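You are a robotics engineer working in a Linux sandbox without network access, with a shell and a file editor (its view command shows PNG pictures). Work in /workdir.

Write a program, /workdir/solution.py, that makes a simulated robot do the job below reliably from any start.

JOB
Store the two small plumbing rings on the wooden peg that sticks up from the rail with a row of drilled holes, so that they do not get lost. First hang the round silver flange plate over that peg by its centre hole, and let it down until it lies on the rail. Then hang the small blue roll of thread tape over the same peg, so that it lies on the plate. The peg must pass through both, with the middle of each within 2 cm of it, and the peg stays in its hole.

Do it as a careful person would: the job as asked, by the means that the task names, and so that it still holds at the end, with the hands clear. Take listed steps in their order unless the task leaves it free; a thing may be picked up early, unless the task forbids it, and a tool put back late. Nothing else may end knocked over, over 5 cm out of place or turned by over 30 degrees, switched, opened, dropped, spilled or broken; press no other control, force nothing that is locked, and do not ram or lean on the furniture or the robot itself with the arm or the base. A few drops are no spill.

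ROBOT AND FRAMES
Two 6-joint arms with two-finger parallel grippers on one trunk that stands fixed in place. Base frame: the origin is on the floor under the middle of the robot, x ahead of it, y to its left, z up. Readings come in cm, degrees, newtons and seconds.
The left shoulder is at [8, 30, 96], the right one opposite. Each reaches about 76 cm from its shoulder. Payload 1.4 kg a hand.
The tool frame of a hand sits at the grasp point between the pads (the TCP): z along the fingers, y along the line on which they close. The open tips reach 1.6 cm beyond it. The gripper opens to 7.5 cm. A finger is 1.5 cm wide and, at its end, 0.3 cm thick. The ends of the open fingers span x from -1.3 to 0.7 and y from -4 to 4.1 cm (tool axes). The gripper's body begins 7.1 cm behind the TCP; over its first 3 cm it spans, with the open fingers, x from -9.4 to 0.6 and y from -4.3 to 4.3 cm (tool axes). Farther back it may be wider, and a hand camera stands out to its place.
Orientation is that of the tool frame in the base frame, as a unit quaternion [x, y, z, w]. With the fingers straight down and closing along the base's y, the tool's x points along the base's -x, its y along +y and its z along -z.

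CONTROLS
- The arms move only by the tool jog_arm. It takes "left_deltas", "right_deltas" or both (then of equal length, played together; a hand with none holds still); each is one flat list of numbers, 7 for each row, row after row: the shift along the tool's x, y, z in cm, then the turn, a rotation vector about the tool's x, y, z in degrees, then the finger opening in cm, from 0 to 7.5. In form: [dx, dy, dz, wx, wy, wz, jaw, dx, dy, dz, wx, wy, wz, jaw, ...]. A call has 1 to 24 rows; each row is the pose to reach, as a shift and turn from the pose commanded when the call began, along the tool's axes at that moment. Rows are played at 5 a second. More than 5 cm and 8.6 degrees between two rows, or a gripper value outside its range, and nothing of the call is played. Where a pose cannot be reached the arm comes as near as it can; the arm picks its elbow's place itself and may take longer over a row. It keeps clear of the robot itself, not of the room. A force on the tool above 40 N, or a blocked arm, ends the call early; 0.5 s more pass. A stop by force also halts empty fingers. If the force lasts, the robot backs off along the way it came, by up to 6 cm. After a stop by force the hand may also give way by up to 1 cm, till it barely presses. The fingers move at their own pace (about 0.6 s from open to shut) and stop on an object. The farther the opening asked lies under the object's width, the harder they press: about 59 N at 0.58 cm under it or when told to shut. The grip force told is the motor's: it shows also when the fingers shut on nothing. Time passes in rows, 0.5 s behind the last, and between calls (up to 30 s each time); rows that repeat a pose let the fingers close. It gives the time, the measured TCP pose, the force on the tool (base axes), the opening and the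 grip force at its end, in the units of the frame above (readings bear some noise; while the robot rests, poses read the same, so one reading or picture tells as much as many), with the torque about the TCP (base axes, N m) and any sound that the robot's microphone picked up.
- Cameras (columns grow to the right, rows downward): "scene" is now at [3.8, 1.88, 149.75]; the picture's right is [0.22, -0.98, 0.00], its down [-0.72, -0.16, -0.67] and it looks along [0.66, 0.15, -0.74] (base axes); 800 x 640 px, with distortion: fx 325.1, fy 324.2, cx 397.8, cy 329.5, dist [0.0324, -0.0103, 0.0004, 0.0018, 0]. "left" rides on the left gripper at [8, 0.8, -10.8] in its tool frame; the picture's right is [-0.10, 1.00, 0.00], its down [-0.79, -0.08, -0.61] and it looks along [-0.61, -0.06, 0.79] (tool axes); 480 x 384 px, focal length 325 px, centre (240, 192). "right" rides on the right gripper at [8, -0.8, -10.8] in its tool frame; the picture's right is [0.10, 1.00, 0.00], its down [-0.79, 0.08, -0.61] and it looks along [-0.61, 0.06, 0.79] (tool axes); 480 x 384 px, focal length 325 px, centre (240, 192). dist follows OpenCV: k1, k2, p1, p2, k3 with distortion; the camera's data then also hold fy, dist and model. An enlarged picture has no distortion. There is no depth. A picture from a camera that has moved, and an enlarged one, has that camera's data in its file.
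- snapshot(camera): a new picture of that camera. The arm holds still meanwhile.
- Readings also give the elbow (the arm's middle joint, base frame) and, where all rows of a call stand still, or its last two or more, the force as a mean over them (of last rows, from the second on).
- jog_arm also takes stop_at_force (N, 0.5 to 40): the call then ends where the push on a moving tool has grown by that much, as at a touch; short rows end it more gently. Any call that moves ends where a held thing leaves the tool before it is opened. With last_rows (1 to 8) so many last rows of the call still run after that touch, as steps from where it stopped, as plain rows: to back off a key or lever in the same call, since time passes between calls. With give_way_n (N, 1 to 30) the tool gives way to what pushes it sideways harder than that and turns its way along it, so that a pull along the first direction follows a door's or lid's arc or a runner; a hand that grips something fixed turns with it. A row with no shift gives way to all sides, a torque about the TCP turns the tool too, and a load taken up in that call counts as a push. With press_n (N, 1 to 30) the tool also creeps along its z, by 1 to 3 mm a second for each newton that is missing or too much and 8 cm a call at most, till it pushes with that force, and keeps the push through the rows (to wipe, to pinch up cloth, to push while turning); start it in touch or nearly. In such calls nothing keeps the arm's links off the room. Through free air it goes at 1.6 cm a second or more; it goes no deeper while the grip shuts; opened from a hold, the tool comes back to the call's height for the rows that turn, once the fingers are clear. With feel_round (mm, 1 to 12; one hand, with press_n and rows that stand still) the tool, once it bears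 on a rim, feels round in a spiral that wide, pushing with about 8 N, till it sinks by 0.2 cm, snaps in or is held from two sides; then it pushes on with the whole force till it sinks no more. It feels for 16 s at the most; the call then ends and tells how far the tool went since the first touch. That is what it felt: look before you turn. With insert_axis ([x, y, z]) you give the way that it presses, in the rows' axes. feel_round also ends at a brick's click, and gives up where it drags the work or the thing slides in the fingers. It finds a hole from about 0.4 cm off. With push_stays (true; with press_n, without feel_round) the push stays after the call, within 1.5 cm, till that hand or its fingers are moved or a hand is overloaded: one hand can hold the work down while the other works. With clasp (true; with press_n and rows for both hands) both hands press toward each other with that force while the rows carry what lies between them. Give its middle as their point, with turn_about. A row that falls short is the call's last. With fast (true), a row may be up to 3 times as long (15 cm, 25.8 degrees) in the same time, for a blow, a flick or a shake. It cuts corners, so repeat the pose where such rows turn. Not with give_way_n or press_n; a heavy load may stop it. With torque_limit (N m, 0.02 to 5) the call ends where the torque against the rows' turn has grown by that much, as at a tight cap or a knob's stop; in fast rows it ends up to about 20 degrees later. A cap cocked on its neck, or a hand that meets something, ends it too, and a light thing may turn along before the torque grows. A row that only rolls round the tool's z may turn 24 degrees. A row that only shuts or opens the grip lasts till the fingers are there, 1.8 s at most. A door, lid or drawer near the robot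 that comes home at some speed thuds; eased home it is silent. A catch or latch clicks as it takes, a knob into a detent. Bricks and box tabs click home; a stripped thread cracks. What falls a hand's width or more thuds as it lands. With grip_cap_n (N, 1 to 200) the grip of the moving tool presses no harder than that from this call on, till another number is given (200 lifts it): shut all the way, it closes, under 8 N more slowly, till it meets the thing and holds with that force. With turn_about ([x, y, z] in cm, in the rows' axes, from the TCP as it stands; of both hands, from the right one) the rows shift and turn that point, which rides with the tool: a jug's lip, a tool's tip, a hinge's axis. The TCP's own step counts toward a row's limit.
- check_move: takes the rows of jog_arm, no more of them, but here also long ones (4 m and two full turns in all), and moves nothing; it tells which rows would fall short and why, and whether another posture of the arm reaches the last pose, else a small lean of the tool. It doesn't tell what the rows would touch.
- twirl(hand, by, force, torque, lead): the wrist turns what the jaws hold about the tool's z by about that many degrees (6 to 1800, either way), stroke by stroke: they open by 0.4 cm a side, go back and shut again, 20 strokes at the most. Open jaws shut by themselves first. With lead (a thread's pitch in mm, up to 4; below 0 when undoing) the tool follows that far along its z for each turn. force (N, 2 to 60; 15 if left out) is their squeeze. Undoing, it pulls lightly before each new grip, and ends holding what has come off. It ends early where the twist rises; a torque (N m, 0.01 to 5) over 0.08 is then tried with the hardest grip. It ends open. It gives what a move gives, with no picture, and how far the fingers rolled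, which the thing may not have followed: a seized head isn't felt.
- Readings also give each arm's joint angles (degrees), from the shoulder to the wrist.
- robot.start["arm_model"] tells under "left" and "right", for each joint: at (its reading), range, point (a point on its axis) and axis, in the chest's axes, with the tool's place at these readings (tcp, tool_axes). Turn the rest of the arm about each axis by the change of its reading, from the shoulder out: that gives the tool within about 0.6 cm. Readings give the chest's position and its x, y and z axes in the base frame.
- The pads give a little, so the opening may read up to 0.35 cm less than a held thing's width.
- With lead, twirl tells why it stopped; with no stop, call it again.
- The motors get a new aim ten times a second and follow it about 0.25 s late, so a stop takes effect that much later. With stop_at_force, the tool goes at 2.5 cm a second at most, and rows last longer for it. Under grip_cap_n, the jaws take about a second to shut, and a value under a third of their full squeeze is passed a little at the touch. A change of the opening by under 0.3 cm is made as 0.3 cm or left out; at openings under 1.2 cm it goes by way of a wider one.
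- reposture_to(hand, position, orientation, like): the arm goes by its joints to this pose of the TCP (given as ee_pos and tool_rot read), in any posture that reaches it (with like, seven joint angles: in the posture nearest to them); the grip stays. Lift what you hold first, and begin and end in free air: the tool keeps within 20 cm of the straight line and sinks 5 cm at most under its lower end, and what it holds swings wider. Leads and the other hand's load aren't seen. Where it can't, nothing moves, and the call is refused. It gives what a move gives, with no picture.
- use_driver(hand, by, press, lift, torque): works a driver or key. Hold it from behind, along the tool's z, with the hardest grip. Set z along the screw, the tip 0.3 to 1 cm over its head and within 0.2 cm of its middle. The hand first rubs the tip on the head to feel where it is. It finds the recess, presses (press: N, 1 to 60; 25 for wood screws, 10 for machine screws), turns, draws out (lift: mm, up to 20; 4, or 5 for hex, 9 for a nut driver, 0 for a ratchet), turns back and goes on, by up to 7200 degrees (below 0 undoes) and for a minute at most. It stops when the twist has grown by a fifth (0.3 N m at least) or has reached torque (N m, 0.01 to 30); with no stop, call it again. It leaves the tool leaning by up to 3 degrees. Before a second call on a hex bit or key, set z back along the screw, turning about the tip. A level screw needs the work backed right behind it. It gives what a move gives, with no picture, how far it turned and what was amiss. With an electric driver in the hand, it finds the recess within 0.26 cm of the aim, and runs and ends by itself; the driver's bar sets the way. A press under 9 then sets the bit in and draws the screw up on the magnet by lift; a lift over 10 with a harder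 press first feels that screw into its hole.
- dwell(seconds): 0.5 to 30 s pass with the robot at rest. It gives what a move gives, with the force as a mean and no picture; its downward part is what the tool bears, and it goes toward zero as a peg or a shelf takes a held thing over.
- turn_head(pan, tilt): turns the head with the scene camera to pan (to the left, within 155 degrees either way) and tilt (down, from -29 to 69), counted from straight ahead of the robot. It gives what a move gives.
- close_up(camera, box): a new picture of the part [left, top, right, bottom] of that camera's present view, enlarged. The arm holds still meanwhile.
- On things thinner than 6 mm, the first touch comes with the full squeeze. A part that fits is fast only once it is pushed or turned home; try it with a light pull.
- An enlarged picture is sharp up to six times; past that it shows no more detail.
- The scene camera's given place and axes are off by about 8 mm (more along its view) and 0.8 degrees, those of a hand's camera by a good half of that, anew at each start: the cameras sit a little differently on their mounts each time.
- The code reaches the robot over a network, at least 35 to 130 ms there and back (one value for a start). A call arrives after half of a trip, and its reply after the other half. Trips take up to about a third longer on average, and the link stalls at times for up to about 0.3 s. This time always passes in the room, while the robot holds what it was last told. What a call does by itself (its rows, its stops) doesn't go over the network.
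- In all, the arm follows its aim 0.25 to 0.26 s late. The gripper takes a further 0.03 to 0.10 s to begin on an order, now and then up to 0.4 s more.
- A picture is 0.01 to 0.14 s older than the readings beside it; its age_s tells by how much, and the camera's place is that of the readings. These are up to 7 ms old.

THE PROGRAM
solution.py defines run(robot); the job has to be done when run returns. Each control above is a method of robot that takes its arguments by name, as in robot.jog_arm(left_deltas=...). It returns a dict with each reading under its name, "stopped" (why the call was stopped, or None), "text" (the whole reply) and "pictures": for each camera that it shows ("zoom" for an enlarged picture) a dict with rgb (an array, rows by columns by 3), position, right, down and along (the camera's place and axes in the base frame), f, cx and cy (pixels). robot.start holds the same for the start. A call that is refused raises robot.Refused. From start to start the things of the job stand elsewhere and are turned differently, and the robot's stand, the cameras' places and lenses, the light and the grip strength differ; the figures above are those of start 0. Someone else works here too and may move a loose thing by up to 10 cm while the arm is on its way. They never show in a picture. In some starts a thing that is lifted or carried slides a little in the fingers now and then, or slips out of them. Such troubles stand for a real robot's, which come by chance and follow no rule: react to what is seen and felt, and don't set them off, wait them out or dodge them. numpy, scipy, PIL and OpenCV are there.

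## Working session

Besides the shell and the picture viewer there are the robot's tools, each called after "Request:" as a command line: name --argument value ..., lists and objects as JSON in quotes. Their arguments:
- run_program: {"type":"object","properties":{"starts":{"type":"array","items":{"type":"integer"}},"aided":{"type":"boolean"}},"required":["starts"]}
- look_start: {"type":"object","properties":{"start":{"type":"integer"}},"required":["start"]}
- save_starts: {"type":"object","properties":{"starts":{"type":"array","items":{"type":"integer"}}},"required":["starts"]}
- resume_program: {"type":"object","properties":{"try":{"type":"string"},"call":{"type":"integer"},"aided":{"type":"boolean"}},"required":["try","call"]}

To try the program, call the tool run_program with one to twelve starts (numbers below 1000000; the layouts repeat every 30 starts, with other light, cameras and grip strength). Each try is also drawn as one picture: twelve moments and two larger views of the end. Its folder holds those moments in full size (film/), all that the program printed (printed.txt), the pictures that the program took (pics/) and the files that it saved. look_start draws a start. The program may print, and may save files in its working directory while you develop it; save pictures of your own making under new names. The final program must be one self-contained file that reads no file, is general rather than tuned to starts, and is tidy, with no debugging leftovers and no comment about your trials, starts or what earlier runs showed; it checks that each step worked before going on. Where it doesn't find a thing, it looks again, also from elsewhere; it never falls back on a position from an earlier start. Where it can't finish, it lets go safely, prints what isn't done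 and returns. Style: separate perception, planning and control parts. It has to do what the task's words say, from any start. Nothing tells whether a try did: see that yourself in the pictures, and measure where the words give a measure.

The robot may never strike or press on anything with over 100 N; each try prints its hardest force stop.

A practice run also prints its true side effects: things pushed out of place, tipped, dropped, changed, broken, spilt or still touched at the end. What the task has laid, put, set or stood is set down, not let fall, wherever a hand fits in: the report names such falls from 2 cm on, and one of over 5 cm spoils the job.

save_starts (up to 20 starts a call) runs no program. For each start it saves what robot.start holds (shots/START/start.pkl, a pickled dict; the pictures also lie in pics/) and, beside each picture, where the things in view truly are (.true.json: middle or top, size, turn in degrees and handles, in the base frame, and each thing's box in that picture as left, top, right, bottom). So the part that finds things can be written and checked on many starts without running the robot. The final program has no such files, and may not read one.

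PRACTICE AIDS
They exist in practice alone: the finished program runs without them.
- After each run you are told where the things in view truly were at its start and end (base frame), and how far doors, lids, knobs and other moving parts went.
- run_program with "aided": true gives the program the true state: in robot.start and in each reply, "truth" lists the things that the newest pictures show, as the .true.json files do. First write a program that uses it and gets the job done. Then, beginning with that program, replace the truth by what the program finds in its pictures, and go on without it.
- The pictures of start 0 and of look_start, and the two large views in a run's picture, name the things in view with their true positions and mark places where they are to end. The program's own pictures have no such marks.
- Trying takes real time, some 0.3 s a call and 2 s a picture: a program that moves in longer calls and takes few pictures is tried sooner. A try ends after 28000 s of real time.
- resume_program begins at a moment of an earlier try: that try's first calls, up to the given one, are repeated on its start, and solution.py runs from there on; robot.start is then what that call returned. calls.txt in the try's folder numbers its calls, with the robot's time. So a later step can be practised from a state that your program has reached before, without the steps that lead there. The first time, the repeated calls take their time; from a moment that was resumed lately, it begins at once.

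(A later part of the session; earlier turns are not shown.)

Request:
run_program --starts '[31,32,33,34,39,40,45,47,48,51]' --aided true

```text
start 31: the program ran to its end; ended at 19 s after 33 calls; force stops 0; side effects: none; picture: runs/010_start31/film.png
truly, at the start (base frame, cm): pipe flange middle [60.0, 5.0, 90.5], turned 0.0 degrees; fitter's bench top top [98.0, 5.0, 90.0], turned 90.0 degrees; thread tape middle [57.2, 12.4, 90.7], turned -89.0 degrees; sanding disc middle [60.5, 32.0, 90.1], turned 0.0 degrees; shelf pin middle [60.0, -20.0, 90.8], turned 178.0 degrees; cabinet knob middle [62.3, -32.0, 91.7], turned 65.0 degrees; hardware tray middle [66.0, -25.0, 91.5], turned 90.0 degrees; cabinet knob middle [66.8, -32.4, 91.7], turned 93.0 degrees; cup hinge middle [67.4, -25.4, 91.1], turned -171.0 degrees; shelf pin middle [64.3, -12.4, 90.8], turned -163.0 degrees; wood glue bottle middle [63.0, 47.0, 98.4], turned 60.0 degrees; cup hinge middle [67.5, -17.3, 91.1], turned -177.0 degrees; cabinet knob middle [70.8, -32.3, 91.7], turned 95.0 degrees; joining peg middle [70.0, 23.5, 93.7], turned 0.0 degrees; dowelled rail middle [70.0, 21.0, 91.7], turned 90.0 degrees; cabinet knob middle [71.2, -36.8, 91.7], turned 110.0 degrees
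truly, at the end (base frame, cm): pipe flange middle [60.0, 5.0, 90.5], turned 0.0 degrees; fitter's bench top top [98.0, 5.0, 90.0], turned 90.0 degrees; thread tape middle [57.2, 12.4, 90.7], turned -89.0 degrees; joining peg middle [70.0, 23.5, 93.7], turned 0.0 degrees; dowelled rail middle [70.0, 21.0, 91.7], turned 90.0 degrees; sanding disc middle [60.5, 32.0, 90.1], turned 0.0 degrees; cabinet knob middle [62.3, -32.0, 91.7], turned 65.0 degrees; filled rail middle [87.0, 35.0, 90.9], turned 86.0 degrees; wood glue bottle middle [63.0, 47.0, 98.4], turned 60.0 degrees; hinge stile screw middle [84.2, 5.1, 94.5], slid to 0.0 (shut 0.0, open 1.4); hardware tray middle [66.0, -25.0, 91.5], turned 90.0 degrees; hinge stile middle [84.0, 3.0, 91.6], turned 84.0 degrees; cabinet knob middle [66.8, -32.4, 91.7], turned 93.0 degrees; hinge stile screw middle [83.8, 0.9, 94.5], slid to 0.0 (shut 0.0, open 1.4); cup hinge middle [67.4, -25.4, 91.1], turned -171.0 degrees; carpenter pencil middle [97.0, 18.0, 90.4], turned 20.0 degrees
truly, parts that move: hinge stile screw slides from 0 (shut) to 14 (open) mm: 0 at the start, 0 to 0 on the way, 0 at the end
t 3.1 cmd [39.7  29.87 98.57] err [-0.1   0.01 -0.31] rot [0.  0.6 0. ] F [-4.8, -0.3, -4.0] T [0.01, -0.1, 0.02] jaw 7.49 0.1 q [0.3, 25.0, 0.0, 73.6, 82.1, 90.1, -0.3] 
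t 5.5 cmd [ 52.74   8.36 101.5 ] err [-0.19  0.16  0.35] rot [ 0.2 -0.3 -0.4] F [-5.9, 3.5, -2.1] T [-0.07, 0.0, -0.03] jaw 7.49 0.0 q [24.6, 22.5, 0.0, 77.9, 34.4, 89.5, 0.3] 
t 6.6 cmd [57.28  6.26 97.5 ] err [-0.39  0.21  0.06] rot [ 0.1  0.3 -0.4] F [-5.1, 3.7, 0.1] T [0.02, 0.11, -0.02] jaw 7.49 0.0 q [24.7, 34.8, 0.0, 68.9, 31.7, 89.8, 0.3] 
t 7.7 cmd [59.09  5.42 94.5 ] err [-0.61  0.09 -0.01] rot [ 0.1  0.5 -0.3] F [-6.5, 3.2, -1.4] T [-0.01, 0.1, -0.03] jaw 7.49 0.2 q [25.0, 40.2, 0.0, 66.9, 28.4, 90.0, 0.3] 
t 8.6 cmd [59.09  5.42 92.5 ] err [-0.19 -0.11  0.89] rot [ 0.2 -0.8 -0.2] F [3.1, -2.0, 3.0] T [0.0, 0.14, -0.02] jaw 7.49 0.0 q [25.0, 40.5, 0.0, 69.6, 24.0, 90.0, 0.3] 
t 10.0 cmd [ 59.09   5.42 101.  ] err [-0.15 -0.06  0.46] rot [ 0.2 -0.8 -0.2] F [-8.2, 3.5, -3.8] T [-0.1, -0.05, -0.03] jaw 7.49 0.1 q [24.9, 42.0, 0.0, 48.5, 43.7, 89.9, 0.3] 
t 11.3 cmd [ 53.42  13.7  102.  ] err [ 0.19 -0.39 -0.55] rot [0.  0.5 0.2] F [9.0, -4.1, 2.9] T [0.01, 0.12, 0.07] jaw 7.49 0.1 q [19.4, 21.2, 0.0, 80.1, 34.2, 90.2, 0.2] 
t 12.3 cmd [54.36 13.38 97.7 ] err [-0.   -0.15  1.09] rot [-0.  -0.9  0. ] F [0.6, -0.5, 3.2] T [0.03, 0.1, 0.04] jaw 7.49 0.0 q [19.2, 21.9, 0.0, 86.1, 26.2, 90.3, 0.1] 
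t 13.4 cmd [56.25 12.73 93.7 ] err [-0.02 -0.05  0.77] rot [-0.1 -0.2  0. ] F [-2.2, -0.6, 0.9] T [0.02, 0.09, 0.09] jaw 7.49 0.1 q [19.1, 28.1, 0.0, 86.6, 20.1, 90.3, 0.1] 
t 14.7 cmd [ 56.25  12.73 101.  ] err [ 0.07 -0.07 -1.06] rot [-0.2  0.9  0. ] F [-3.4, 0.4, -3.7] T [-0.02, -0.13, 0.05] jaw 7.49 0.0 q [19.1, 28.2, 0.0, 73.4, 34.4, 90.2, 0.0] 
t 16.3 cmd [ 66.02  23.9  102.  ] err [-0.57  0.01  0.3 ] rot [0.  0.1 0.3] F [-12.3, 1.3, -4.1] T [-0.02, 0.01, 0.05] jaw 7.49 0.0 q [5.9, 39.1, 0.0, 55.3, 33.6, 90.1, -0.2] 
t 17.1 cmd [ 67.02  23.8  101.7 ] err [-0.23 -0.08  0.51] rot [-0.  -0.7  0.3] F [-14.7, 0.8, -5.4] T [0.0, -0.1, 0.0] jaw 7.49 0.1 q [5.9, 42.9, 0.0, 49.5, 35.0, 90.2, -0.2] 
t 17.9 cmd [69.01 23.6  99.7 ] err [-0.2  -0.03  0.27] rot [ 0.  -0.1  0.3] F [-15.4, 1.3, -5.3] T [0.01, -0.01, 0.0] jaw 7.49 0.1 q [5.9, 49.7, 0.0, 42.4, 35.7, 90.1, -0.2] 
t 18.9 cmd [69.01 23.6  98.7 ] err [-0.03 -0.    0.36] rot [-0.1 -0.3  0.2] F [0.2, 0.7, 1.2] T [0.02, 0.06, 0.04] jaw 7.49 0.1 q [5.8, 49.5, 0.0, 44.8, 33.3, 90.1, -0.3]

start 32: the program ran to its end; ended at 22 s after 33 calls; force stops 0; side effects: none; picture: runs/010_start32/film.png
truly, at the start (base frame, cm): pipe flange middle [60.0, 5.0, 90.5], turned 0.0 degrees; fitter's bench top top [98.0, 5.0, 90.0], turned 90.0 degrees; thread tape middle [57.7, 20.9, 90.7], turned 95.0 degrees; sanding disc middle [60.5, 32.0, 90.1], turned 0.0 degrees; cabinet knob middle [62.3, -32.0, 91.7], turned 65.0 degrees; cabinet knob middle [61.7, -36.8, 91.7], turned 70.0 degrees; hardware tray middle [66.0, -25.0, 91.5], turned 90.0 degrees; cabinet knob middle [66.8, -32.4, 91.7], turned 93.0 degrees; cabinet knob middle [66.4, -37.1, 91.7], turned 84.0 degrees; cup hinge middle [67.4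, -25.4, 91.1], turned -171.0 degrees; wood glue bottle middle [63.0, 47.0, 98.4], turned 60.0 degrees; shelf pin middle [64.3, -12.4, 90.8], turned -163.0 degrees; joining peg middle [70.0, 23.5, 93.7], turned 0.0 degrees; cup hinge middle [67.5, -17.3, 91.1], turned -177.0 degrees; cabinet knob middle [70.8, -32.3, 91.7], turned 95.0 degrees; dowelled rail middle [70.0, 21.0, 91.7], turned 90.0 degrees
truly, at the end (base frame, cm): pipe flange middle [60.0, 5.0, 90.5], turned 0.0 degrees; fitter's bench top top [98.0, 5.0, 90.0], turned 90.0 degrees; thread tape middle [57.7, 20.9, 90.7], turned 95.0 degrees; joining peg middle [70.0, 23.5, 93.7], turned 0.0 degrees; dowelled rail middle [70.0, 21.0, 91.7], turned 90.0 degrees; sanding disc middle [60.5, 32.0, 90.1], turned 0.0 degrees; shelf pin middle [60.0, -20.0, 90.8], turned 178.0 degrees; filled rail middle [87.0, 35.0, 90.9], turned 86.0 degrees; cabinet knob middle [62.3, -32.0, 91.7], turned 65.0 degrees; cabinet knob middle [61.7, -36.8, 91.7], turned 70.0 degrees; hinge stile screw middle [84.2, 5.1, 94.5], slid to 0.0 (shut 0.0, open 1.4); wood glue bottle middle [63.0, 47.0, 98.4], turned 60.0 degrees; hinge stile middle [84.0, 3.0, 91.6], turned 84.0 degrees; hardware tray middle [66.0, -25.0, 91.5], turned 90.0 degrees; hinge stile screw middle [83.8, 0.9, 94.5], slid to 0.0 (shut 0.0, open 1.4); cabinet knob middle [66.8, -32.4, 91.7], turned 93.0 degrees
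truly, parts that move: hinge stile screw slides from 0 (shut) to 14 (open) mm: 0 at the start, 0 to 0 on the way, 0 at the end
t 3.5 cmd [39.7  29.95 98.53] err [ 0.02  0.02 -0.42] rot [0.  0.8 0. ] F [-1.5, 0.2, -2.1] T [-0.02, -0.03, 0.0] jaw 7.5 0.0 q [0.2, 25.3, 0.0, 73.5, 82.0, 90.3, -0.3] 
t 6.0 cmd [ 52.74   8.36 101.5 ] err [-0.35  0.22  0.66] rot [ 0.4 -0.3 -0.6] F [4.3, -1.6, 2.3] T [0.04, 0.14, 0.02] jaw 7.5 0.0 q [24.6, 22.1, 0.0, 77.7, 34.9, 89.5, 0.4] 
t 7.2 cmd [57.28  6.26 97.5 ] err [-0.4   0.16  0.37] rot [ 0.4  0.2 -0.4] F [-8.3, 4.0, -3.8] T [-0.03, 0.06, 0.01] jaw 7.5 0.1 q [24.7, 34.7, 0.0, 68.4, 32.1, 89.5, 0.3] 
t 8.5 cmd [59.09  5.42 94.5 ] err [-0.4   0.34  0.1 ] rot [ 0.3  0.4 -0.4] F [-7.4, 3.7, -1.6] T [0.04, 0.11, 0.04] jaw 7.5 0.1 q [24.6, 40.3, 0.0, 66.5, 28.6, 89.5, 0.2] 
t 9.7 cmd [59.09  5.42 92.5 ] err [ 0.09 -0.    1.12] rot [ 0.3 -0.9 -0.3] F [4.7, -2.5, 2.4] T [0.01, 0.14, -0.01] jaw 7.5 0.0 q [24.7, 40.9, 0.0, 68.5, 24.7, 89.6, 0.2] 
t 11.3 cmd [ 59.09   5.42 101.  ] err [-0.06  0.18  0.63] rot [ 0.3 -1.1 -0.4] F [-2.1, 0.8, -1.2] T [-0.05, -0.11, 0.02] jaw 7.5 0.0 q [24.5, 41.6, 0.0, 49.1, 43.2, 89.5, 0.1] 
t 13.1 cmd [ 53.76  21.59 102.  ] err [ 0.19 -0.15 -0.5 ] rot [-0.3  0.8  0.1] F [8.7, -1.8, 2.9] T [0.07, 0.12, 0.07] jaw 7.5 0.0 q [10.3, 17.3, 0.0, 85.1, 33.3, 90.5, 0.2] 
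t 14.2 cmd [54.75 21.42 97.7 ] err [ 0.06 -0.11  0.8 ] rot [-0.2 -0.7 -0. ] F [1.0, -0.3, 3.0] T [0.06, 0.07, 0.04] jaw 7.5 0.0 q [10.2, 18.5, 0.0, 91.2, 24.6, 90.4, 0.2] 
t 15.3 cmd [56.72 21.07 93.7 ] err [-0.07 -0.03  0.74] rot [-0.1 -0.5 -0.1] F [-3.1, -0.1, 1.9] T [0.0, 0.15, 0.09] jaw 7.5 0.0 q [10.1, 24.2, 0.0, 92.5, 17.8, 90.3, 0.2] 
t 16.9 cmd [ 56.72  21.07 101.  ] err [ 0.02  0.04 -1.09] rot [-0.1  1.1 -0.2] F [-2.0, 0.1, -4.1] T [-0.07, -0.11, -0.02] jaw 7.5 0.1 q [10.0, 24.1, 0.0, 79.4, 32.6, 90.2, 0.2] 
t 18.4 cmd [ 66.02  23.9  102.  ] err [-0.07 -0.07  0.54] rot [ 0.2 -0.7 -0. ] F [-11.2, 0.5, -4.6] T [0.0, -0.07, 0.0] jaw 7.5 0.0 q [5.8, 40.0, 0.0, 53.8, 33.5, 89.8, 0.0] 
t 19.4 cmd [ 67.02  23.8  101.7 ] err [-0.02 -0.08  0.41] rot [ 0.1 -0.7  0. ] F [-8.4, 0.4, -3.5] T [0.0, -0.05, 0.03] jaw 7.5 0.0 q [5.8, 43.5, 0.0, 48.6, 35.2, 89.9, 0.0] 
t 20.5 cmd [69.01 23.6  99.7 ] err [ 0.09 -0.17  0.27] rot [ 0.2 -0.7  0.1] F [-14.6, 0.9, -4.1] T [0.0, -0.08, -0.03] jaw 7.5 0.0 q [5.9, 50.2, 0.0, 41.8, 35.2, 89.9, 0.0] 
t 21.7 cmd [69.01 23.6  98.7 ] err [ 0.02 -0.1  -0.24] rot [0.1 0.2 0. ] F [-5.2, 0.3, -1.6] T [-0.01, 0.0, 0.03] jaw 7.5 0.0 q [5.8, 50.2, 0.0, 44.8, 33.2, 89.9, 0.0]

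start 33: the program ran to its end; ended at 20 s after 33 calls; force stops 0; side effects: none; picture: runs/010_start33/film.png
truly, at the start (base frame, cm): pipe flange middle [60.0, 0.0, 90.5], turned 0.0 degrees; fitter's bench top top [98.0, 0.0, 90.0], turned 90.0 degrees; thread tape middle [60.9, 9.9, 90.7], turned 141.0 degrees; sanding disc middle [60.5, 27.0, 90.1], turned 0.0 degrees; hardware tray middle [66.0, -30.0, 91.5], turned 90.0 degrees; wood glue bottle middle [63.0, 42.0, 98.4], turned 60.0 degrees; shelf pin middle [64.3, -17.4, 90.8], turned -163.0 degrees; cup hinge middle [67.4, -30.4, 91.1], turned -171.0 degrees; cup hinge middle [67.5, -22.3, 91.1], turned -177.0 degrees; shelf pin middle [68.3, -17.5, 90.8], turned -171.0 degrees; cabinet knob middle [70.8, -37.3, 91.7], turned 95.0 degrees; joining peg middle [70.0, 18.5, 93.7], turned 0.0 degrees; dowelled rail middle [70.0, 16.0, 91.7], turned 90.0 degrees; shelf pin middle [71.7, -17.4, 90.8], turned -165.0 degrees; drawer pull middle [67.0, -60.0, 90.5], turned 97.0 degrees; drawer pull middle [73.0, -58.0, 90.5], turned 80.0 degrees
truly, at the end (base frame, cm): pipe flange middle [60.0, 0.0, 90.5], turned 1.0 degrees; fitter's bench top top [98.0, 0.0, 90.0], turned 90.0 degrees; thread tape middle [60.9, 9.9, 90.7], turned 141.0 degrees; joining peg middle [70.0, 18.5, 93.7], turned 0.0 degrees; dowelled rail middle [70.0, 16.0, 91.7], turned 90.0 degrees; sanding disc middle [60.5, 27.0, 90.1], turned 0.0 degrees; filled rail middle [87.0, 30.0, 90.9], turned 86.0 degrees; wood glue bottle middle [63.0, 42.0, 98.4], turned 60.0 degrees; hinge stile screw middle [84.2, 0.1, 94.5], slid to 0.0 (shut 0.0, open 1.4); hardware tray middle [66.0, -30.0, 91.5], turned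 90.0 degrees; hinge stile middle [84.0, -2.0, 91.6], turned 84.0 degrees; shelf pin middle [64.3, -17.4, 90.8], turned -163.0 degrees; hinge stile screw middle [83.8, -4.1, 94.5], slid to 0.0 (shut 0.0, open 1.4); cup hinge middle [67.4, -30.4, 91.1], turned -171.0 degrees; carpenter pencil middle [97.0, 13.0, 90.4], turned 20.0 degrees; cup hinge middle [67.5, -22.3, 91.1], turned -177.0 degrees
truly, parts that move: hinge stile screw slides from 0 (shut) to 14 (open) mm: 0 at the start, 0 to 0 on the way, 0 at the end
t 3.1 cmd [39.96 29.95 98.57] err [-0.17 -0.1  -0.39] rot [-0.1  0.9  0.2] F [-1.6, 0.1, -3.6] T [0.0, -0.06, -0.04] jaw 7.5 0.1 q [0.5, 24.9, 0.0, 73.7, 81.5, 90.4, -0.2] 
t 5.9 cmd [ 53.01   3.89 101.5 ] err [-0.18  0.17  0.17] rot [ 0.1 -0.  -0.4] F [4.6, -1.9, 2.8] T [0.01, 0.16, 0.02] jaw 7.5 0.0 q [28.9, 28.4, 0.0, 69.6, 37.0, 89.9, 0.3] 
t 7.1 cmd [57.38  1.46 97.5 ] err [-0.04  0.09  0.32] rot [ 0.1 -0.6 -0.3] F [-8.0, 5.4, -3.5] T [-0.05, -0.04, 0.02] jaw 7.5 0.1 q [28.9, 41.3, 0.0, 58.0, 35.0, 89.8, 0.2] 
t 8.2 cmd [59.13  0.49 94.5 ] err [-0.4   0.25  0.04] rot [ 0.1  0.3 -0.3] F [-8.6, 5.4, -0.5] T [0.0, 0.12, -0.02] jaw 7.5 0.1 q [29.0, 47.1, 0.0, 55.0, 33.3, 89.8, 0.2] 
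t 9.1 cmd [59.13  0.49 92.5 ] err [ 0.06 -0.07  0.9 ] rot [ 0.2 -1.  -0.2] F [6.9, -2.4, 2.9] T [0.05, 0.14, -0.03] jaw 7.5 0.1 q [29.0, 47.3, 0.0, 57.8, 28.8, 89.8, 0.2] 
t 10.5 cmd [ 59.13   0.49 101.  ] err [0.14 0.02 0.69] rot [ 0.1 -1.7 -0.2] F [-9.8, 5.8, -5.4] T [-0.06, -0.08, -0.03] jaw 7.5 0.1 q [28.9, 53.2, 0.0, 28.2, 52.1, 89.7, 0.1] 
t 12.0 cmd [ 57.14  11.28 102.  ] err [-0.28 -0.23 -1.05] rot [0.2 2.1 0.4] F [10.4, -4.7, 3.4] T [0.04, 0.07, 0.0] jaw 7.5 0.1 q [20.5, 32.4, 0.0, 64.0, 40.7, 90.2, 0.0] 
t 12.9 cmd [58.08 10.93 97.7 ] err [-0.1 -0.3  0.4] rot [-0.  -0.3  0.3] F [3.9, -2.1, 2.7] T [0.05, 0.1, -0.02] jaw 7.5 0.1 q [20.5, 32.7, 0.0, 71.2, 30.8, 90.3, 0.0] 
t 14.1 cmd [59.96 10.24 93.7 ] err [-0.41 -0.05  0.41] rot [0.  0.1 0.2] F [0.6, -1.6, 0.9] T [0.05, 0.11, 0.03] jaw 7.5 0.1 q [20.4, 37.8, 0.0, 71.9, 25.4, 90.2, 0.0] 
t 15.4 cmd [ 59.96  10.24 101.  ] err [-0.18 -0.15  0.54] rot [-0.1 -0.7  0.2] F [-9.7, 3.4, -4.3] T [-0.01, -0.12, 0.02] jaw 7.5 0.0 q [20.4, 38.5, 0.0, 54.3, 41.5, 90.2, 0.0] 
t 16.8 cmd [ 66.06  19.21 102.  ] err [-0.36  0.14  0.26] rot [0.1 0.1 0.2] F [-12.7, 3.2, -5.3] T [-0.02, -0.08, 0.06] jaw 7.5 0.1 q [10.1, 42.3, 0.0, 50.0, 35.9, 89.7, -0.3] 
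t 17.6 cmd [ 67.05  19.03 101.7 ] err [-0.02  0.06  0.4 ] rot [ 0.1 -0.6  0.3] F [-10.3, 1.5, -4.6] T [-0.01, -0.1, 0.06] jaw 7.5 0.0 q [10.1, 46.2, 0.0, 44.0, 37.2, 89.8, -0.3] 
t 18.5 cmd [69.02 18.68 99.7 ] err [-0.12 -0.01  0.32] rot [ 0.1 -0.6  0.3] F [-8.2, 1.7, -3.2] T [-0.03, -0.08, 0.03] jaw 7.5 0.2 q [10.2, 52.9, 0.0, 36.6, 37.9, 89.8, -0.3] 
t 19.4 cmd [69.02 18.68 98.7 ] err [-0.22  0.   -1.21] rot [0.1 1.5 0.3] F [10.6, -1.7, 2.6] T [-0.01, 0.11, 0.02] jaw 7.5 0.1 q [10.2, 53.7, 0.0, 39.7, 36.1, 89.9, -0.2]

start 34: the program ran to its end; ended at 21 s after 33 calls; force stops 0; side effects: none; picture: runs/010_start34/film.png
truly, at the start (base frame, cm): pipe flange middle [55.0, 0.0, 90.5], turned 0.0 degrees; fitter's bench top top [93.0, 0.0, 90.0], turned 90.0 degrees; thread tape middle [50.7, 11.8, 90.7], turned 128.0 degrees; sanding disc middle [55.5, 27.0, 90.1], turned 0.0 degrees; shelf pin middle [55.0, -25.0, 90.8], turned 178.0 degrees; cabinet knob middle [57.3, -37.0, 91.7], turned 65.0 degrees; hardware tray middle [61.0, -30.0, 91.5], turned 90.0 degrees; wood glue bottle middle [58.0, 42.0, 98.4], turned 60.0 degrees; shelf pin middle [59.3, -17.4, 90.8], turned -163.0 degrees; cabinet knob middle [61.8, -37.4, 91.7], turned 93.0 degrees; cup hinge middle [62.4, -30.4, 91.1], turned -171.0 degrees; cup hinge middle [62.5, -22.3, 91.1], turned -177.0 degrees; shelf pin middle [63.3, -17.5, 90.8], turned -171.0 degrees; cabinet knob middle [65.8, -37.3, 91.7], turned 95.0 degrees; joining peg middle [65.0, 18.5, 93.7], turned 0.0 degrees; dowelled rail middle [65.0, 16.0, 91.7], turned 90.0 degrees
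truly, at the end (base frame, cm): pipe flange middle [55.0, 0.0, 90.5], turned 0.0 degrees; fitter's bench top top [93.0, 0.0, 90.0], turned 90.0 degrees; thread tape middle [50.7, 11.8, 90.7], turned 128.0 degrees; joining peg middle [65.0, 18.5, 93.7], turned 0.0 degrees; dowelled rail middle [65.0, 16.0, 91.7], turned 90.0 degrees; sanding disc middle [55.5, 27.0, 90.1], turned 0.0 degrees; shelf pin middle [55.0, -25.0, 90.8], turned 178.0 degrees; cabinet knob middle [57.3, -37.0, 91.7], turned 65.0 degrees; hardware tray middle [61.0, -30.0, 91.5], turned 90.0 degrees; filled rail middle [82.0, 30.0, 90.9], turned 86.0 degrees; shelf pin middle [59.3, -17.4, 90.8], turned -163.0 degrees; cup hinge middle [62.4, -30.4, 91.1], turned -171.0 degrees; hinge stile screw middle [79.2, 0.1, 94.5], slid to 0.0 (shut 0.0, open 1.4); wood glue bottle middle [58.0, 42.0, 98.4], turned 60.0 degrees; cup hinge middle [62.5, -22.3, 91.1], turned -177.0 degrees; hinge stile middle [79.0, -2.0, 91.6], turned 84.0 degrees
truly, parts that move: hinge stile screw slides from 0 (shut) to 14 (open) mm: 0 at the start, 0 to 0 on the way, 0 at the end
t 3.5 cmd [39.78 29.78 98.54] err [-0.02  0.01 -0.44] rot [ 0.   0.7 -0. ] F [-0.9, -0.9, -3.6] T [-0.02, -0.05, -0.04] jaw 7.49 0.0 q [0.4, 25.1, 0.0, 73.7, 81.6, 89.8, -0.3] 
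t 6.2 cmd [ 48.18   4.18 101.5 ] err [0.03 0.11 0.5 ] rot [ 0.1 -0.2 -0.3] F [4.9, -1.4, 3.4] T [-0.04, 0.13, 0.03] jaw 7.49 0.0 q [31.2, 18.2, 0.0, 83.3, 33.2, 89.8, 0.2] 
t 7.3 cmd [52.44  1.57 97.5 ] err [-0.27  0.23  0.22] rot [ 0.1  0.4 -0.3] F [-8.1, 6.0, -2.8] T [-0.02, 0.03, -0.03] jaw 7.49 0.1 q [31.4, 29.9, 0.0, 76.1, 29.4, 89.9, 0.2] 
t 8.4 cmd [54.15  0.52 94.5 ] err [-0.3   0.2   0.06] rot [ 0.1  0.6 -0.3] F [-8.4, 5.1, -1.7] T [0.02, 0.11, 0.02] jaw 7.49 0.0 q [31.4, 35.5, 0.0, 74.3, 25.7, 89.9, 0.3] 
t 9.4 cmd [54.15  0.52 92.5 ] err [ 0.07 -0.06  0.95] rot [ 0.2 -0.5 -0.2] F [0.4, 0.5, 2.1] T [-0.01, 0.09, 0.02] jaw 7.49 0.1 q [31.4, 36.1, 0.0, 76.5, 21.8, 89.9, 0.3] 
t 10.8 cmd [ 54.15   0.52 101.  ] err [-0.03  0.06  0.14] rot [-0.  -0.1 -0.3] F [-7.9, 5.9, -4.4] T [-0.11, -0.09, -0.06] jaw 7.49 0.1 q [31.4, 36.2, 0.0, 58.6, 40.1, 89.9, 0.2] 
t 12.6 cmd [ 47.    13.31 102.  ] err [-0.03 -0.19 -0.28] rot [ 0.1  0.8 -0. ] F [-0.6, 0.1, -1.4] T [-0.04, -0.03, -0.04] jaw 7.49 0.0 q [22.5, 7.6, 0.0, 96.6, 31.6, 90.2, 0.3] 
t 13.6 cmd [47.92 12.93 97.7 ] err [-0.05 -0.13  0.73] rot [-0.1 -0.3 -0.1] F [-0.5, -0.2, 3.1] T [0.07, 0.13, 0.06] jaw 7.49 0.0 q [22.4, 9.4, 0.0, 102.5, 22.8, 90.1, 0.3] 
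t 14.7 cmd [49.77 12.18 93.7 ] err [-0.06 -0.16  0.62] rot [-0.1 -0.3 -0.1] F [1.0, -0.7, 1.9] T [-0.02, 0.06, 0.03] jaw 7.49 0.2 q [22.4, 15.5, 0.0, 104.5, 14.7, 90.2, 0.3] 
t 16.1 cmd [ 49.77  12.18 101.  ] err [-0.02 -0.11 -0.86] rot [-0.1  1.1 -0.1] F [-1.0, -0.4, -2.3] T [-0.06, -0.09, 0.02] jaw 7.49 0.1 q [22.3, 14.4, 0.0, 91.8, 29.8, 90.2, 0.2] 
t 17.6 cmd [ 61.07  19.27 102.  ] err [-0.18 -0.09  0.3 ] rot [ 0.2 -0.1  0.4] F [-0.9, 0.1, 1.5] T [0.07, 0.09, 0.02] jaw 7.49 0.0 q [11.2, 28.2, 0.0, 72.7, 27.0, 90.0, -0.3] 
t 18.5 cmd [ 62.06  19.07 101.7 ] err [-0.1  -0.09  0.18] rot [-0.  -0.3  0.4] F [-8.4, 0.6, -2.5] T [-0.03, -0.04, -0.03] jaw 7.49 0.1 q [11.2, 30.8, 0.0, 69.8, 27.1, 90.0, -0.3] 
t 19.4 cmd [64.02 18.69 99.7 ] err [-0.41 -0.02 -0.06] rot [0.1 0.5 0.3] F [-9.8, 1.2, -3.0] T [0.05, 0.07, -0.05] jaw 7.49 0.1 q [11.2, 35.8, 0.0, 66.5, 26.2, 90.0, -0.3] 
t 20.4 cmd [64.02 18.69 98.7 ] err [ 0.   -0.13  0.83] rot [ 0.1 -0.6  0.3] F [1.9, -1.2, 2.0] T [0.07, 0.08, -0.01] jaw 7.49 0.1 q [11.2, 35.9, 0.0, 67.3, 24.1, 90.0, -0.3]

start 39: the program ran to its end; ended at 19 s after 33 calls; force stops 0; side effects: none; picture: runs/010_start39/film.png
truly, at the start (base frame, cm): pipe flange middle [55.0, -5.0, 90.5], turned 0.0 degrees; fitter's bench top top [93.0, -5.0, 90.0], turned 90.0 degrees; thread tape middle [51.2, 5.9, 90.7], turned -130.0 degrees; shelf pin middle [55.0, -30.0, 90.8], turned 178.0 degrees; sanding disc middle [55.5, 22.0, 90.1], turned 0.0 degrees; wood glue bottle middle [58.0, 37.0, 98.4], turned 60.0 degrees; shelf pin middle [59.3, -22.4, 90.8], turned -163.0 degrees; hardware tray middle [61.0, -35.0, 91.5], turned 90.0 degrees; cup hinge middle [62.5, -27.3, 91.1], turned -177.0 degrees; cup hinge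 middle [62.4, -35.4, 91.1], turned -171.0 degrees; cabinet knob middle [56.7, -46.8, 91.7], turned 70.0 degrees; shelf pin middle [63.3, -22.5, 90.8], turned -171.0 degrees; sanding disc middle [58.0, 51.0, 90.1], turned 0.0 degrees; shelf pin middle [66.7, -22.4, 90.8], turned -165.0 degrees; joining peg middle [65.0, 13.5, 93.7], turned 0.0 degrees; dowelled rail middle [65.0, 11.0, 91.7], turned 90.0 degrees
truly, at the end (base frame, cm): pipe flange middle [55.0, -5.0, 90.5], turned 0.0 degrees; fitter's bench top top [93.0, -5.0, 90.0], turned 90.0 degrees; thread tape middle [51.2, 5.9, 90.7], turned -130.0 degrees; joining peg middle [65.0, 13.5, 93.7], turned 0.0 degrees; dowelled rail middle [65.0, 11.0, 91.7], turned 90.0 degrees; sanding disc middle [55.5, 22.0, 90.1], turned 0.0 degrees; shelf pin middle [55.0, -30.0, 90.8], turned 178.0 degrees; shelf pin middle [59.3, -22.4, 90.8], turned -163.0 degrees; hardware tray middle [61.0, -35.0, 91.5], turned 90.0 degrees; filled rail middle [82.0, 25.0, 90.9], turned 86.0 degrees; wood glue bottle middle [58.0, 37.0, 98.4], turned 60.0 degrees; cup hinge middle [62.5, -27.3, 91.1], turned -177.0 degrees; cup hinge middle [62.4, -35.4, 91.1], turned -171.0 degrees; hinge stile screw middle [79.2, -4.9, 94.5], slid to 0.0 (shut 0.0, open 1.4); shelf pin middle [63.3, -22.5, 90.8], turned -171.0 degrees; hinge stile middle [79.0, -7.0, 91.6], turned 84.0 degrees
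truly, parts that move: digital level button slides from 0 (shut) to 4 (open) mm: -0 at the start, -0 to -0 on the way, -0 at the end; hinge stile screw slides from 0 (shut) to 14 (open) mm: 0 at the start, 0 to 0 on the way, 0 at the end
t 2.9 cmd [39.81 30.32 98.57] err [-0.31 -0.02 -0.46] rot [-0.   0.9  0. ] F [0.0, -0.2, -3.0] T [-0.02, -0.01, -0.03] jaw 7.5 0.1 q [-0.2, 24.7, 0.0, 74.4, 81.5, 90.5, -0.2] 
t 5.8 cmd [ 48.49  -0.35 101.5 ] err [-0.6   0.05 -0.09] rot [ 0.2  0.4 -0.3] F [-0.9, 1.4, -0.7] T [0.01, 0.09, -0.01] jaw 7.5 0.1 q [35.8, 24.1, 0.0, 76.2, 35.1, 90.0, 0.5] 
t 6.9 cmd [52.56 -3.26 97.5 ] err [-0.42  0.19  0.23] rot [ 0.1  0.2 -0.2] F [-8.3, 6.2, -3.6] T [-0.01, 0.04, 0.02] jaw 7.5 0.1 q [35.6, 36.6, 0.0, 65.6, 33.1, 89.9, 0.2] 
t 8.0 cmd [54.19 -4.42 94.5 ] err [-0.32 -0.04  0.26] rot [ 0.2  0.4 -0.1] F [-9.3, 7.3, -2.5] T [0.03, 0.1, -0.04] jaw 7.5 0.1 q [35.7, 42.9, 0.0, 61.8, 30.6, 89.9, 0.2] 
t 8.8 cmd [54.19 -4.42 92.5 ] err [ 0.06 -0.21  0.81] rot [ 0.1 -0.7 -0.2] F [2.3, -2.2, 2.7] T [0.02, 0.11, 0.03] jaw 7.5 0.1 q [35.6, 43.4, 0.0, 64.8, 26.2, 89.9, 0.2] 
t 10.3 cmd [ 54.19  -4.42 101.  ] err [-0.08 -0.06  0.65] rot [ 0.1 -0.8 -0.2] F [1.6, -2.3, 1.5] T [-0.02, 0.0, 0.01] jaw 7.5 0.1 q [35.6, 45.5, 0.0, 42.1, 46.7, 89.9, 0.2] 
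t 11.9 cmd [ 47.67   7.78 102.  ] err [-0.06 -0.02 -0.39] rot [-0.1  0.8 -0.2] F [5.3, -2.5, 1.8] T [0.04, 0.06, 0.02] jaw 7.5 0.0 q [28.1, 13.9, 0.0, 89.1, 32.7, 90.1, 0.2] 
t 12.8 cmd [48.55  7.31 97.7 ] err [ 0.1  -0.05  0.8 ] rot [-0.1 -0.7 -0.1] F [-1.2, -0.6, 3.2] T [0.0, 0.1, 0.03] jaw 7.5 0.0 q [28.1, 15.7, 0.0, 94.8, 23.8, 90.1, 0.2] 
t 14.1 cmd [50.32  6.37 93.7 ] err [ 0.   -0.02  0.63] rot [-0.  -0.6 -0.1] F [0.3, -0.9, 3.1] T [0.06, 0.11, 0.07] jaw 7.5 0.0 q [28.1, 21.6, 0.0, 96.6, 16.2, 90.1, 0.2] 
t 15.3 cmd [ 50.32   6.37 101.  ] err [-0.13 -0.13 -0.94] rot [-0.   1.2  0. ] F [-0.4, 0.5, -3.4] T [-0.05, -0.11, 0.0] jaw 7.5 0.0 q [28.3, 21.1, 0.0, 83.1, 32.0, 90.1, 0.2] 
t 16.9 cmd [ 61.15  14.58 102.  ] err [-0.45  0.01  0.15] rot [ 0.2  0.1 -0. ] F [-7.6, 1.6, -3.6] T [0.04, 0.04, 0.0] jaw 7.5 0.0 q [15.7, 30.7, 0.0, 69.2, 28.2, 89.8, 0.0] 
t 17.7 cmd [ 62.11  14.31 101.7 ] err [-0.26  0.01  0.25] rot [ 0.2 -0.5  0.1] F [-7.2, 1.6, -2.7] T [0.0, -0.03, 0.02] jaw 7.5 0.0 q [15.6, 33.3, 0.0, 66.0, 28.2, 89.8, -0.1] 
t 18.5 cmd [64.04 13.77 99.7 ] err [-0.43  0.08  0.08] rot [ 0.2  0.1 -0. ] F [-7.6, 1.6, -1.9] T [0.03, 0.08, 0.02] jaw 7.5 0.1 q [15.6, 38.6, 0.0, 61.8, 27.7, 89.8, -0.1] 
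t 19.4 cmd [64.04 13.77 98.7 ] err [-0.19  0.    0.67] rot [ 0.2 -0.5  0.1] F [-5.0, 0.7, -0.1] T [0.01, 0.07, 0.01] jaw 7.5 0.0 q [15.6, 38.7, 0.0, 63.1, 25.7, 89.8, -0.1]

start 40: the program ran to its end; ended at 19 s after 33 calls; force stops 0; side effects: none; picture: runs/010_start40/film.png
truly, at the start (base frame, cm): pipe flange middle [60.0, 5.0, 90.5], turned 0.0 degrees; fitter's bench top top [98.0, 5.0, 90.0], turned 90.0 degrees; thread tape middle [61.7, 17.0, 90.7], turned -78.0 degrees; sanding disc middle [60.5, 32.0, 90.1], turned 0.0 degrees; cabinet knob middle [62.3, -32.0, 91.7], turned 65.0 degrees; hardware tray middle [66.0, -25.0, 91.5], turned 90.0 degrees; cabinet knob middle [66.8, -32.4, 91.7], turned 93.0 degrees; cup hinge middle [67.4, -25.4, 91.1], turned -171.0 degrees; wood glue bottle middle [63.0, 47.0, 98.4], turned 60.0 degrees; shelf pin middle [64.3, -12.4, 90.8], turned -163.0 degrees; cabinet knob middle [70.8, -32.3, 91.7], turned 95.0 degrees; cup hinge middle [67.5, -17.3, 91.1], turned -177.0 degrees; joining peg middle [70.0, 23.5, 93.7], turned 0.0 degrees; dowelled rail middle [70.0, 21.0, 91.7], turned 90.0 degrees; cabinet knob middle [71.2, -36.8, 91.7], turned 110.0 degrees; shelf pin middle [68.3, -12.5, 90.8], turned -171.0 degrees
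truly, at the end (base frame, cm): pipe flange middle [60.0, 5.0, 90.5], turned 0.0 degrees; fitter's bench top top [98.0, 5.0, 90.0], turned 90.0 degrees; thread tape middle [61.7, 17.0, 90.7], turned -78.0 degrees; joining peg middle [70.0, 23.5, 93.7], turned 0.0 degrees; dowelled rail middle [70.0, 21.0, 91.7], turned 90.0 degrees; sanding disc middle [60.5, 32.0, 90.1], turned 0.0 degrees; filled rail middle [87.0, 35.0, 90.9], turned 86.0 degrees; cabinet knob middle [62.3, -32.0, 91.7], turned 65.0 degrees; wood glue bottle middle [63.0, 47.0, 98.4], turned 60.0 degrees; hinge stile screw middle [84.2, 5.1, 94.5], slid to 0.0 (shut 0.0, open 1.4); hinge stile middle [84.0, 3.0, 91.6], turned 84.0 degrees; hardware tray middle [66.0, -25.0, 91.5], turned 90.0 degrees; cabinet knob middle [66.8, -32.4, 91.7], turned 93.0 degrees; hinge stile screw middle [83.8, 0.9, 94.5], slid to 0.0 (shut 0.0, open 1.4); cup hinge middle [67.4, -25.4, 91.1], turned -171.0 degrees; carpenter pencil middle [97.0, 18.0, 90.4], turned 20.0 degrees
truly, parts that move: hinge stile screw slides from 0 (shut) to 14 (open) mm: 0 at the start, 0 to 0 on the way, 0 at the end
t 2.9 cmd [39.71 30.   98.53] err [-0.15  0.03 -0.49] rot [0.  0.9 0. ] F [-2.4, 0.2, -3.4] T [-0.03, -0.06, 0.02] jaw 7.5 0.0 q [0.2, 25.1, 0.0, 73.9, 81.9, 90.4, -0.4] 
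t 5.2 cmd [ 52.74   8.36 101.5 ] err [-0.1   0.09  0.67] rot [ 0.2 -0.4 -0.5] F [-5.9, 3.3, -1.3] T [-0.01, 0.03, -0.02] jaw 7.5 0.0 q [24.7, 22.7, 0.0, 76.9, 35.0, 89.8, 0.4] 
t 6.4 cmd [57.28  6.26 97.5 ] err [-0.41  0.19  0.26] rot [ 0.1  0.2 -0.4] F [-5.6, 2.9, -1.7] T [-0.02, 0.1, -0.01] jaw 7.5 0.0 q [24.8, 34.7, 0.0, 68.6, 31.9, 89.8, 0.4] 
t 7.5 cmd [59.09  5.42 94.5 ] err [-0.43  0.22  0.14] rot [ 0.1  0.4 -0.4] F [-7.4, 2.8, -1.2] T [-0.01, 0.07, 0.05] jaw 7.5 0.0 q [24.8, 40.4, 0.0, 66.2, 28.8, 89.8, 0.4] 
t 8.4 cmd [59.09  5.42 92.5 ] err [ 0.11 -0.04  0.96] rot [ 0.1 -0.8 -0.4] F [3.3, -1.3, 2.8] T [0.0, 0.12, 0.03] jaw 7.5 0.0 q [24.8, 41.1, 0.0, 68.5, 24.6, 89.8, 0.4] 
t 9.7 cmd [ 59.09   5.42 101.  ] err [-0.03  0.06  0.58] rot [ 0.1 -0.7 -0.5] F [-12.0, 5.1, -5.0] T [-0.09, -0.09, 0.02] jaw 7.5 0.0 q [24.7, 42.6, 0.0, 47.2, 44.5, 89.8, 0.3] 
t 11.3 cmd [ 57.8   17.91 102.  ] err [ 0.06 -0.16 -0.57] rot [0.2 0.7 0. ] F [5.4, -0.9, 1.5] T [-0.01, -0.02, 0.03] jaw 7.5 0.1 q [13.2, 28.5, 0.0, 69.5, 37.8, 89.9, 0.1] 
t 12.2 cmd [58.78 17.68 97.7 ] err [-0.01 -0.02  1.17] rot [ 0.1 -1.1 -0.1] F [-0.6, 0.7, 2.5] T [0.04, 0.11, 0.04] jaw 7.5 0.1 q [13.1, 28.8, 0.0, 76.0, 29.2, 89.9, 0.1] 
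t 13.4 cmd [60.73 17.23 93.7 ] err [-0.12 -0.06  0.63] rot [ 0.2 -0.4 -0. ] F [-7.4, 0.5, -0.5] T [-0.02, 0.0, 0.01] jaw 7.5 0.1 q [13.2, 34.8, 0.0, 76.5, 23.3, 89.9, 0.1] 
t 14.8 cmd [ 60.73  17.23 101.  ] err [-0.08 -0.04  0.42] rot [ 0.2 -0.8 -0. ] F [-5.4, 0.2, -2.1] T [-0.03, -0.14, 0.02] jaw 7.5 0.0 q [13.1, 34.7, 0.0, 60.7, 38.9, 89.9, 0.0] 
t 16.1 cmd [ 66.02  23.9  102.  ] err [-0.23  0.05  0.48] rot [ 0.1 -0.2  0. ] F [0.9, -0.4, 0.3] T [0.01, 0.08, 0.03] jaw 7.5 0.0 q [5.8, 40.1, 0.0, 53.4, 34.3, 89.8, -0.1] 
t 16.9 cmd [ 67.02  23.8  101.7 ] err [-0.17 -0.01  0.45] rot [ 0.1 -0.3  0. ] F [-10.0, 0.6, -5.0] T [0.03, -0.1, 0.04] jaw 7.5 0.1 q [5.8, 43.5, 0.0, 48.4, 35.8, 89.8, -0.1] 
t 17.8 cmd [69.01 23.6  99.7 ] err [-0.12  0.01  0.42] rot [ 0.1 -0.2  0. ] F [-11.2, 0.0, -2.4] T [0.01, -0.04, 0.03] jaw 7.5 0.0 q [5.8, 50.1, 0.0, 41.3, 36.3, 89.9, -0.1] 
t 18.7 cmd [69.01 23.6  98.7 ] err [-0.05 -0.01  0.16] rot [0.1 0.2 0. ] F [10.9, -1.2, 3.4] T [-0.01, 0.09, 0.02] jaw 7.5 0.0 q [5.8, 50.1, 0.0, 43.9, 34.1, 89.9, -0.1]

start 45: the program ran to its end; ended at 19 s after 33 calls; force stops 0; side effects: dowel rail is still touched; picture: runs/010_start45/film.png
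truly, at the start (base frame, cm): pipe flange middle [60.0, -5.0, 90.5], turned 0.0 degrees; fitter's bench top top [98.0, -5.0, 90.0], turned 90.0 degrees; thread tape middle [56.1, 10.2, 90.7], turned 42.0 degrees; shelf pin middle [60.0, -30.0, 90.8], turned 178.0 degrees; sanding disc middle [60.5, 22.0, 90.1], turned 0.0 degrees; wood glue bottle middle [63.0, 37.0, 98.4], turned 60.0 degrees; shelf pin middle [64.3, -22.4, 90.8], turned -163.0 degrees; hardware tray middle [66.0, -35.0, 91.5], turned 90.0 degrees; cup hinge middle [67.5, -27.3, 91.1], turned -177.0 degrees; cup hinge middle [67.4, -35.4, 91.1], turned -171.0 degrees; shelf pin middle [68.3, -22.5, 90.8], turned -171.0 degrees; sanding disc middle [63.0, 51.0, 90.1], turned 0.0 degrees; shelf pin middle [71.7, -22.4, 90.8], turned -165.0 degrees; joining peg middle [70.0, 13.5, 93.7], turned 0.0 degrees; dowelled rail middle [70.0, 11.0, 91.7], turned 90.0 degrees; cabinet knob middle [71.2, -46.8, 91.7], turned 110.0 degrees
truly, at the end (base frame, cm): pipe flange middle [60.0, -5.0, 90.5], turned 0.0 degrees; fitter's bench top top [98.0, -5.0, 90.0], turned 90.0 degrees; thread tape middle [56.1, 10.2, 90.7], turned 42.0 degrees; joining peg middle [70.0, 13.5, 93.7], turned 0.0 degrees; dowelled rail middle [70.0, 11.0, 91.7], turned 90.0 degrees; sanding disc middle [60.5, 22.0, 90.1], turned 0.0 degrees; shelf pin middle [60.0, -30.0, 90.8], turned 178.0 degrees; filled rail middle [87.0, 25.0, 90.9], turned 86.0 degrees; hinge stile screw middle [84.2, -4.9, 94.5], slid to 0.0 (shut 0.0, open 1.4); wood glue bottle middle [63.0, 37.0, 98.4], turned 60.0 degrees; hinge stile middle [84.0, -7.0, 91.6], turned 84.0 degrees; shelf pin middle [64.3, -22.4, 90.8], turned -163.0 degrees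; hinge stile screw middle [83.8, -9.1, 94.5], slid to 0.0 (shut 0.0, open 1.4); hardware tray middle [66.0, -35.0, 91.5], turned 90.0 degrees; carpenter pencil middle [97.0, 8.0, 90.4], turned 20.0 degrees; cup hinge middle [67.5, -27.3, 91.1], turned -177.0 degrees
truly, parts that move: hinge stile screw slides from 0 (shut) to 14 (open) mm: 0 at the start, 0 to 0 on the way, 0 at the end
t 2.9 cmd [39.81 30.07 98.58] err [ 0.01  0.05 -0.34] rot [ 0.1  0.5 -0.1] F [-4.4, 0.5, -2.7] T [0.01, -0.09, 0.0] jaw 7.49 0.0 q [-0.3, 25.1, 0.0, 73.3, 81.8, 89.6, -0.3] 
t 5.9 cmd [ 53.29  -0.65 101.5 ] err [-0.23  0.59  0.15] rot [ 0.1  0.4 -0.6] F [-10.9, 8.1, -5.1] T [-0.08, 0.03, -0.01] jaw 7.49 0.0 q [32.4, 35.3, 0.0, 58.7, 41.4, 89.6, 0.3] 
t 7.1 cmd [57.48 -3.37 97.5 ] err [-0.11  0.07  0.47] rot [ 0.2 -0.8 -0.4] F [-10.6, 8.9, -4.4] T [-0.11, -0.05, -0.01] jaw 7.49 0.0 q [32.9, 50.6, 0.0, 41.3, 42.3, 89.7, 0.3] 
t 8.1 cmd [59.16 -4.46 94.5 ] err [ 0.06 -0.01  0.7 ] rot [ 0.2 -0.6 -0.4] F [3.2, -1.4, 0.4] T [-0.03, 0.1, -0.05] jaw 7.49 0.1 q [32.8, 59.4, 0.0, 31.4, 43.6, 89.7, 0.3] 
t 9.1 cmd [59.16 -4.46 92.5 ] err [-0.06 -0.   -0.18] rot [ 0.2  0.2 -0.2] F [13.2, -7.4, 1.8] T [0.1, 0.08, -0.04] jaw 7.49 0.1 q [32.9, 58.1, 0.0, 40.0, 37.1, 89.8, 0.3] 
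t 10.2 cmd [ 59.16  -4.46 101.  ] err [-0.01 -0.   -3.75] rot [ 0.1 -1.  -0.3] F [-2.1, 0.6, -0.3] T [-0.03, -0.03, -0.04] jaw 7.49 0.0 q [32.9, 64.8, 0.0, 15.9, 53.3, 89.8, 0.2] 
t 12.0 cmd [ 52.38  11.67 102.  ] err [ 0.08 -0.15 -4.69] rot [-0.1  0.4  0. ] F [5.4, -2.4, 1.9] T [0.01, 0.03, 0.06] jaw 7.49 0.0 q [21.7, 20.5, 0.0, 90.6, 24.3, 90.2, 0.1] 
t 12.9 cmd [53.31 11.3  97.7 ] err [-0.06 -0.07 -3.7 ] rot [ 0.  -0.8 -0. ] F [-0.9, 1.0, 2.0] T [0.08, 0.11, 0.08] jaw 7.49 0.1 q [21.7, 22.9, 0.0, 95.6, 15.7, 90.2, 0.1] 
t 14.0 cmd [55.17 10.57 93.7 ] err [-0.25 -0.05 -1.88] rot [-0.1 -2.2 -0. ] F [-14.3, 5.4, 8.7] T [0.03, 0.11, -0.07] jaw 7.49 0.0 q [21.8, 27.4, 0.0, 95.1, 10.4, 90.3, 0.1] 
t 15.3 cmd [ 55.17  10.57 101.  ] err [-0.47  0.03 -5.8 ] rot [-0.1  1.1 -0. ] F [-0.3, -0.7, -3.2] T [-0.01, -0.1, 0.05] jaw 7.49 0.1 q [21.8, 27.0, 0.0, 85.8, 23.3, 90.3, 0.1] 
t 16.6 cmd [ 66.13  14.5  102.  ] err [-0.23 -0.1  -4.03] rot [ 0.2 -0.9  0.1] F [-11.2, 2.7, -3.0] T [0.0, -0.09, 0.0] jaw 7.49 0.0 q [14.6, 43.5, 0.0, 58.4, 25.2, 89.9, -0.1] 
t 17.4 cmd [ 67.09  14.25 101.7 ] err [-0.1  -0.09 -4.16] rot [ 0.2 -0.7  0.2] F [-12.5, 3.5, -3.7] T [0.02, -0.11, 0.01] jaw 7.49 0.0 q [14.5, 47.4, 0.0, 52.5, 27.5, 89.9, -0.1] 
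t 18.2 cmd [69.03 13.75 99.7 ] err [-0.01 -0.13 -4.14] rot [ 0.  -1.   0.1] F [-15.2, 3.6, -2.3] T [0.0, -0.11, 0.02] jaw 7.49 0.1 q [14.6, 54.4, 0.0, 44.4, 28.3, 89.9, -0.1] 
t 19.1 cmd [69.03 13.75 98.7 ] err [ 0.62 -0.25 -3.29] rot [ 0.1 -2.7  0.1] F [6.3, -1.2, 3.4] T [0.04, 0.05, 0.02] jaw 7.49 0.0 q [14.5, 54.5, 0.0, 45.9, 24.8, 89.9, -0.1]

start 47: the program ran to its end; ended at 21 s after 33 calls; force stops 0; side effects: none; picture: runs/010_start47/film.png
truly, at the start (base frame, cm): pipe flange middle [55.0, -5.0, 90.5], turned 0.0 degrees; fitter's bench top top [93.0, -5.0, 90.0], turned 90.0 degrees; thread tape middle [57.4, 7.4, 90.7], turned 107.0 degrees; shelf pin middle [55.0, -30.0, 90.8], turned 178.0 degrees; sanding disc middle [55.5, 22.0, 90.1], turned 0.0 degrees; wood glue bottle middle [58.0, 37.0, 98.4], turned 60.0 degrees; shelf pin middle [59.3, -22.4, 90.8], turned -163.0 degrees; hardware tray middle [61.0, -35.0, 91.5], turned 90.0 degrees; cup hinge middle [62.5, -27.3, 91.1], turned -177.0 degrees; cup hinge middle [62.4, -35.4, 91.1], turned -171.0 degrees; shelf pin middle [63.3, -22.5, 90.8], turned -171.0 degrees; sanding disc middle [58.0, 51.0, 90.1], turned 0.0 degrees; shelf pin middle [66.7, -22.4, 90.8], turned -165.0 degrees; joining peg middle [65.0, 13.5, 93.7], turned 0.0 degrees; dowelled rail middle [65.0, 11.0, 91.7], turned 90.0 degrees; digital level button middle [72.5, 49.8, 95.0], slid to -0.0 (shut 0.0, open 0.4)
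truly, at the end (base frame, cm): pipe flange middle [55.0, -5.0, 90.5], turned 0.0 degrees; fitter's bench top top [93.0, -5.0, 90.0], turned 90.0 degrees; thread tape middle [57.4, 7.4, 90.7], turned 107.0 degrees; joining peg middle [65.0, 13.5, 93.7], turned 0.0 degrees; dowelled rail middle [65.0, 11.0, 91.7], turned 90.0 degrees; sanding disc middle [55.5, 22.0, 90.1], turned 0.0 degrees; shelf pin middle [55.0, -30.0, 90.8], turned 178.0 degrees; shelf pin middle [59.3, -22.4, 90.8], turned -163.0 degrees; hardware tray middle [61.0, -35.0, 91.5], turned 90.0 degrees; filled rail middle [82.0, 25.0, 90.9], turned 86.0 degrees; cup hinge middle [62.5, -27.3, 91.1], turned -177.0 degrees; wood glue bottle middle [58.0, 37.0, 98.4], turned 60.0 degrees; hinge stile screw middle [79.2, -4.9, 94.5], slid to 0.0 (shut 0.0, open 1.4); cup hinge middle [62.4, -35.4, 91.1], turned -171.0 degrees; shelf pin middle [63.3, -22.5, 90.8], turned -171.0 degrees; hinge stile middle [79.0, -7.0, 91.6], turned 84.0 degrees
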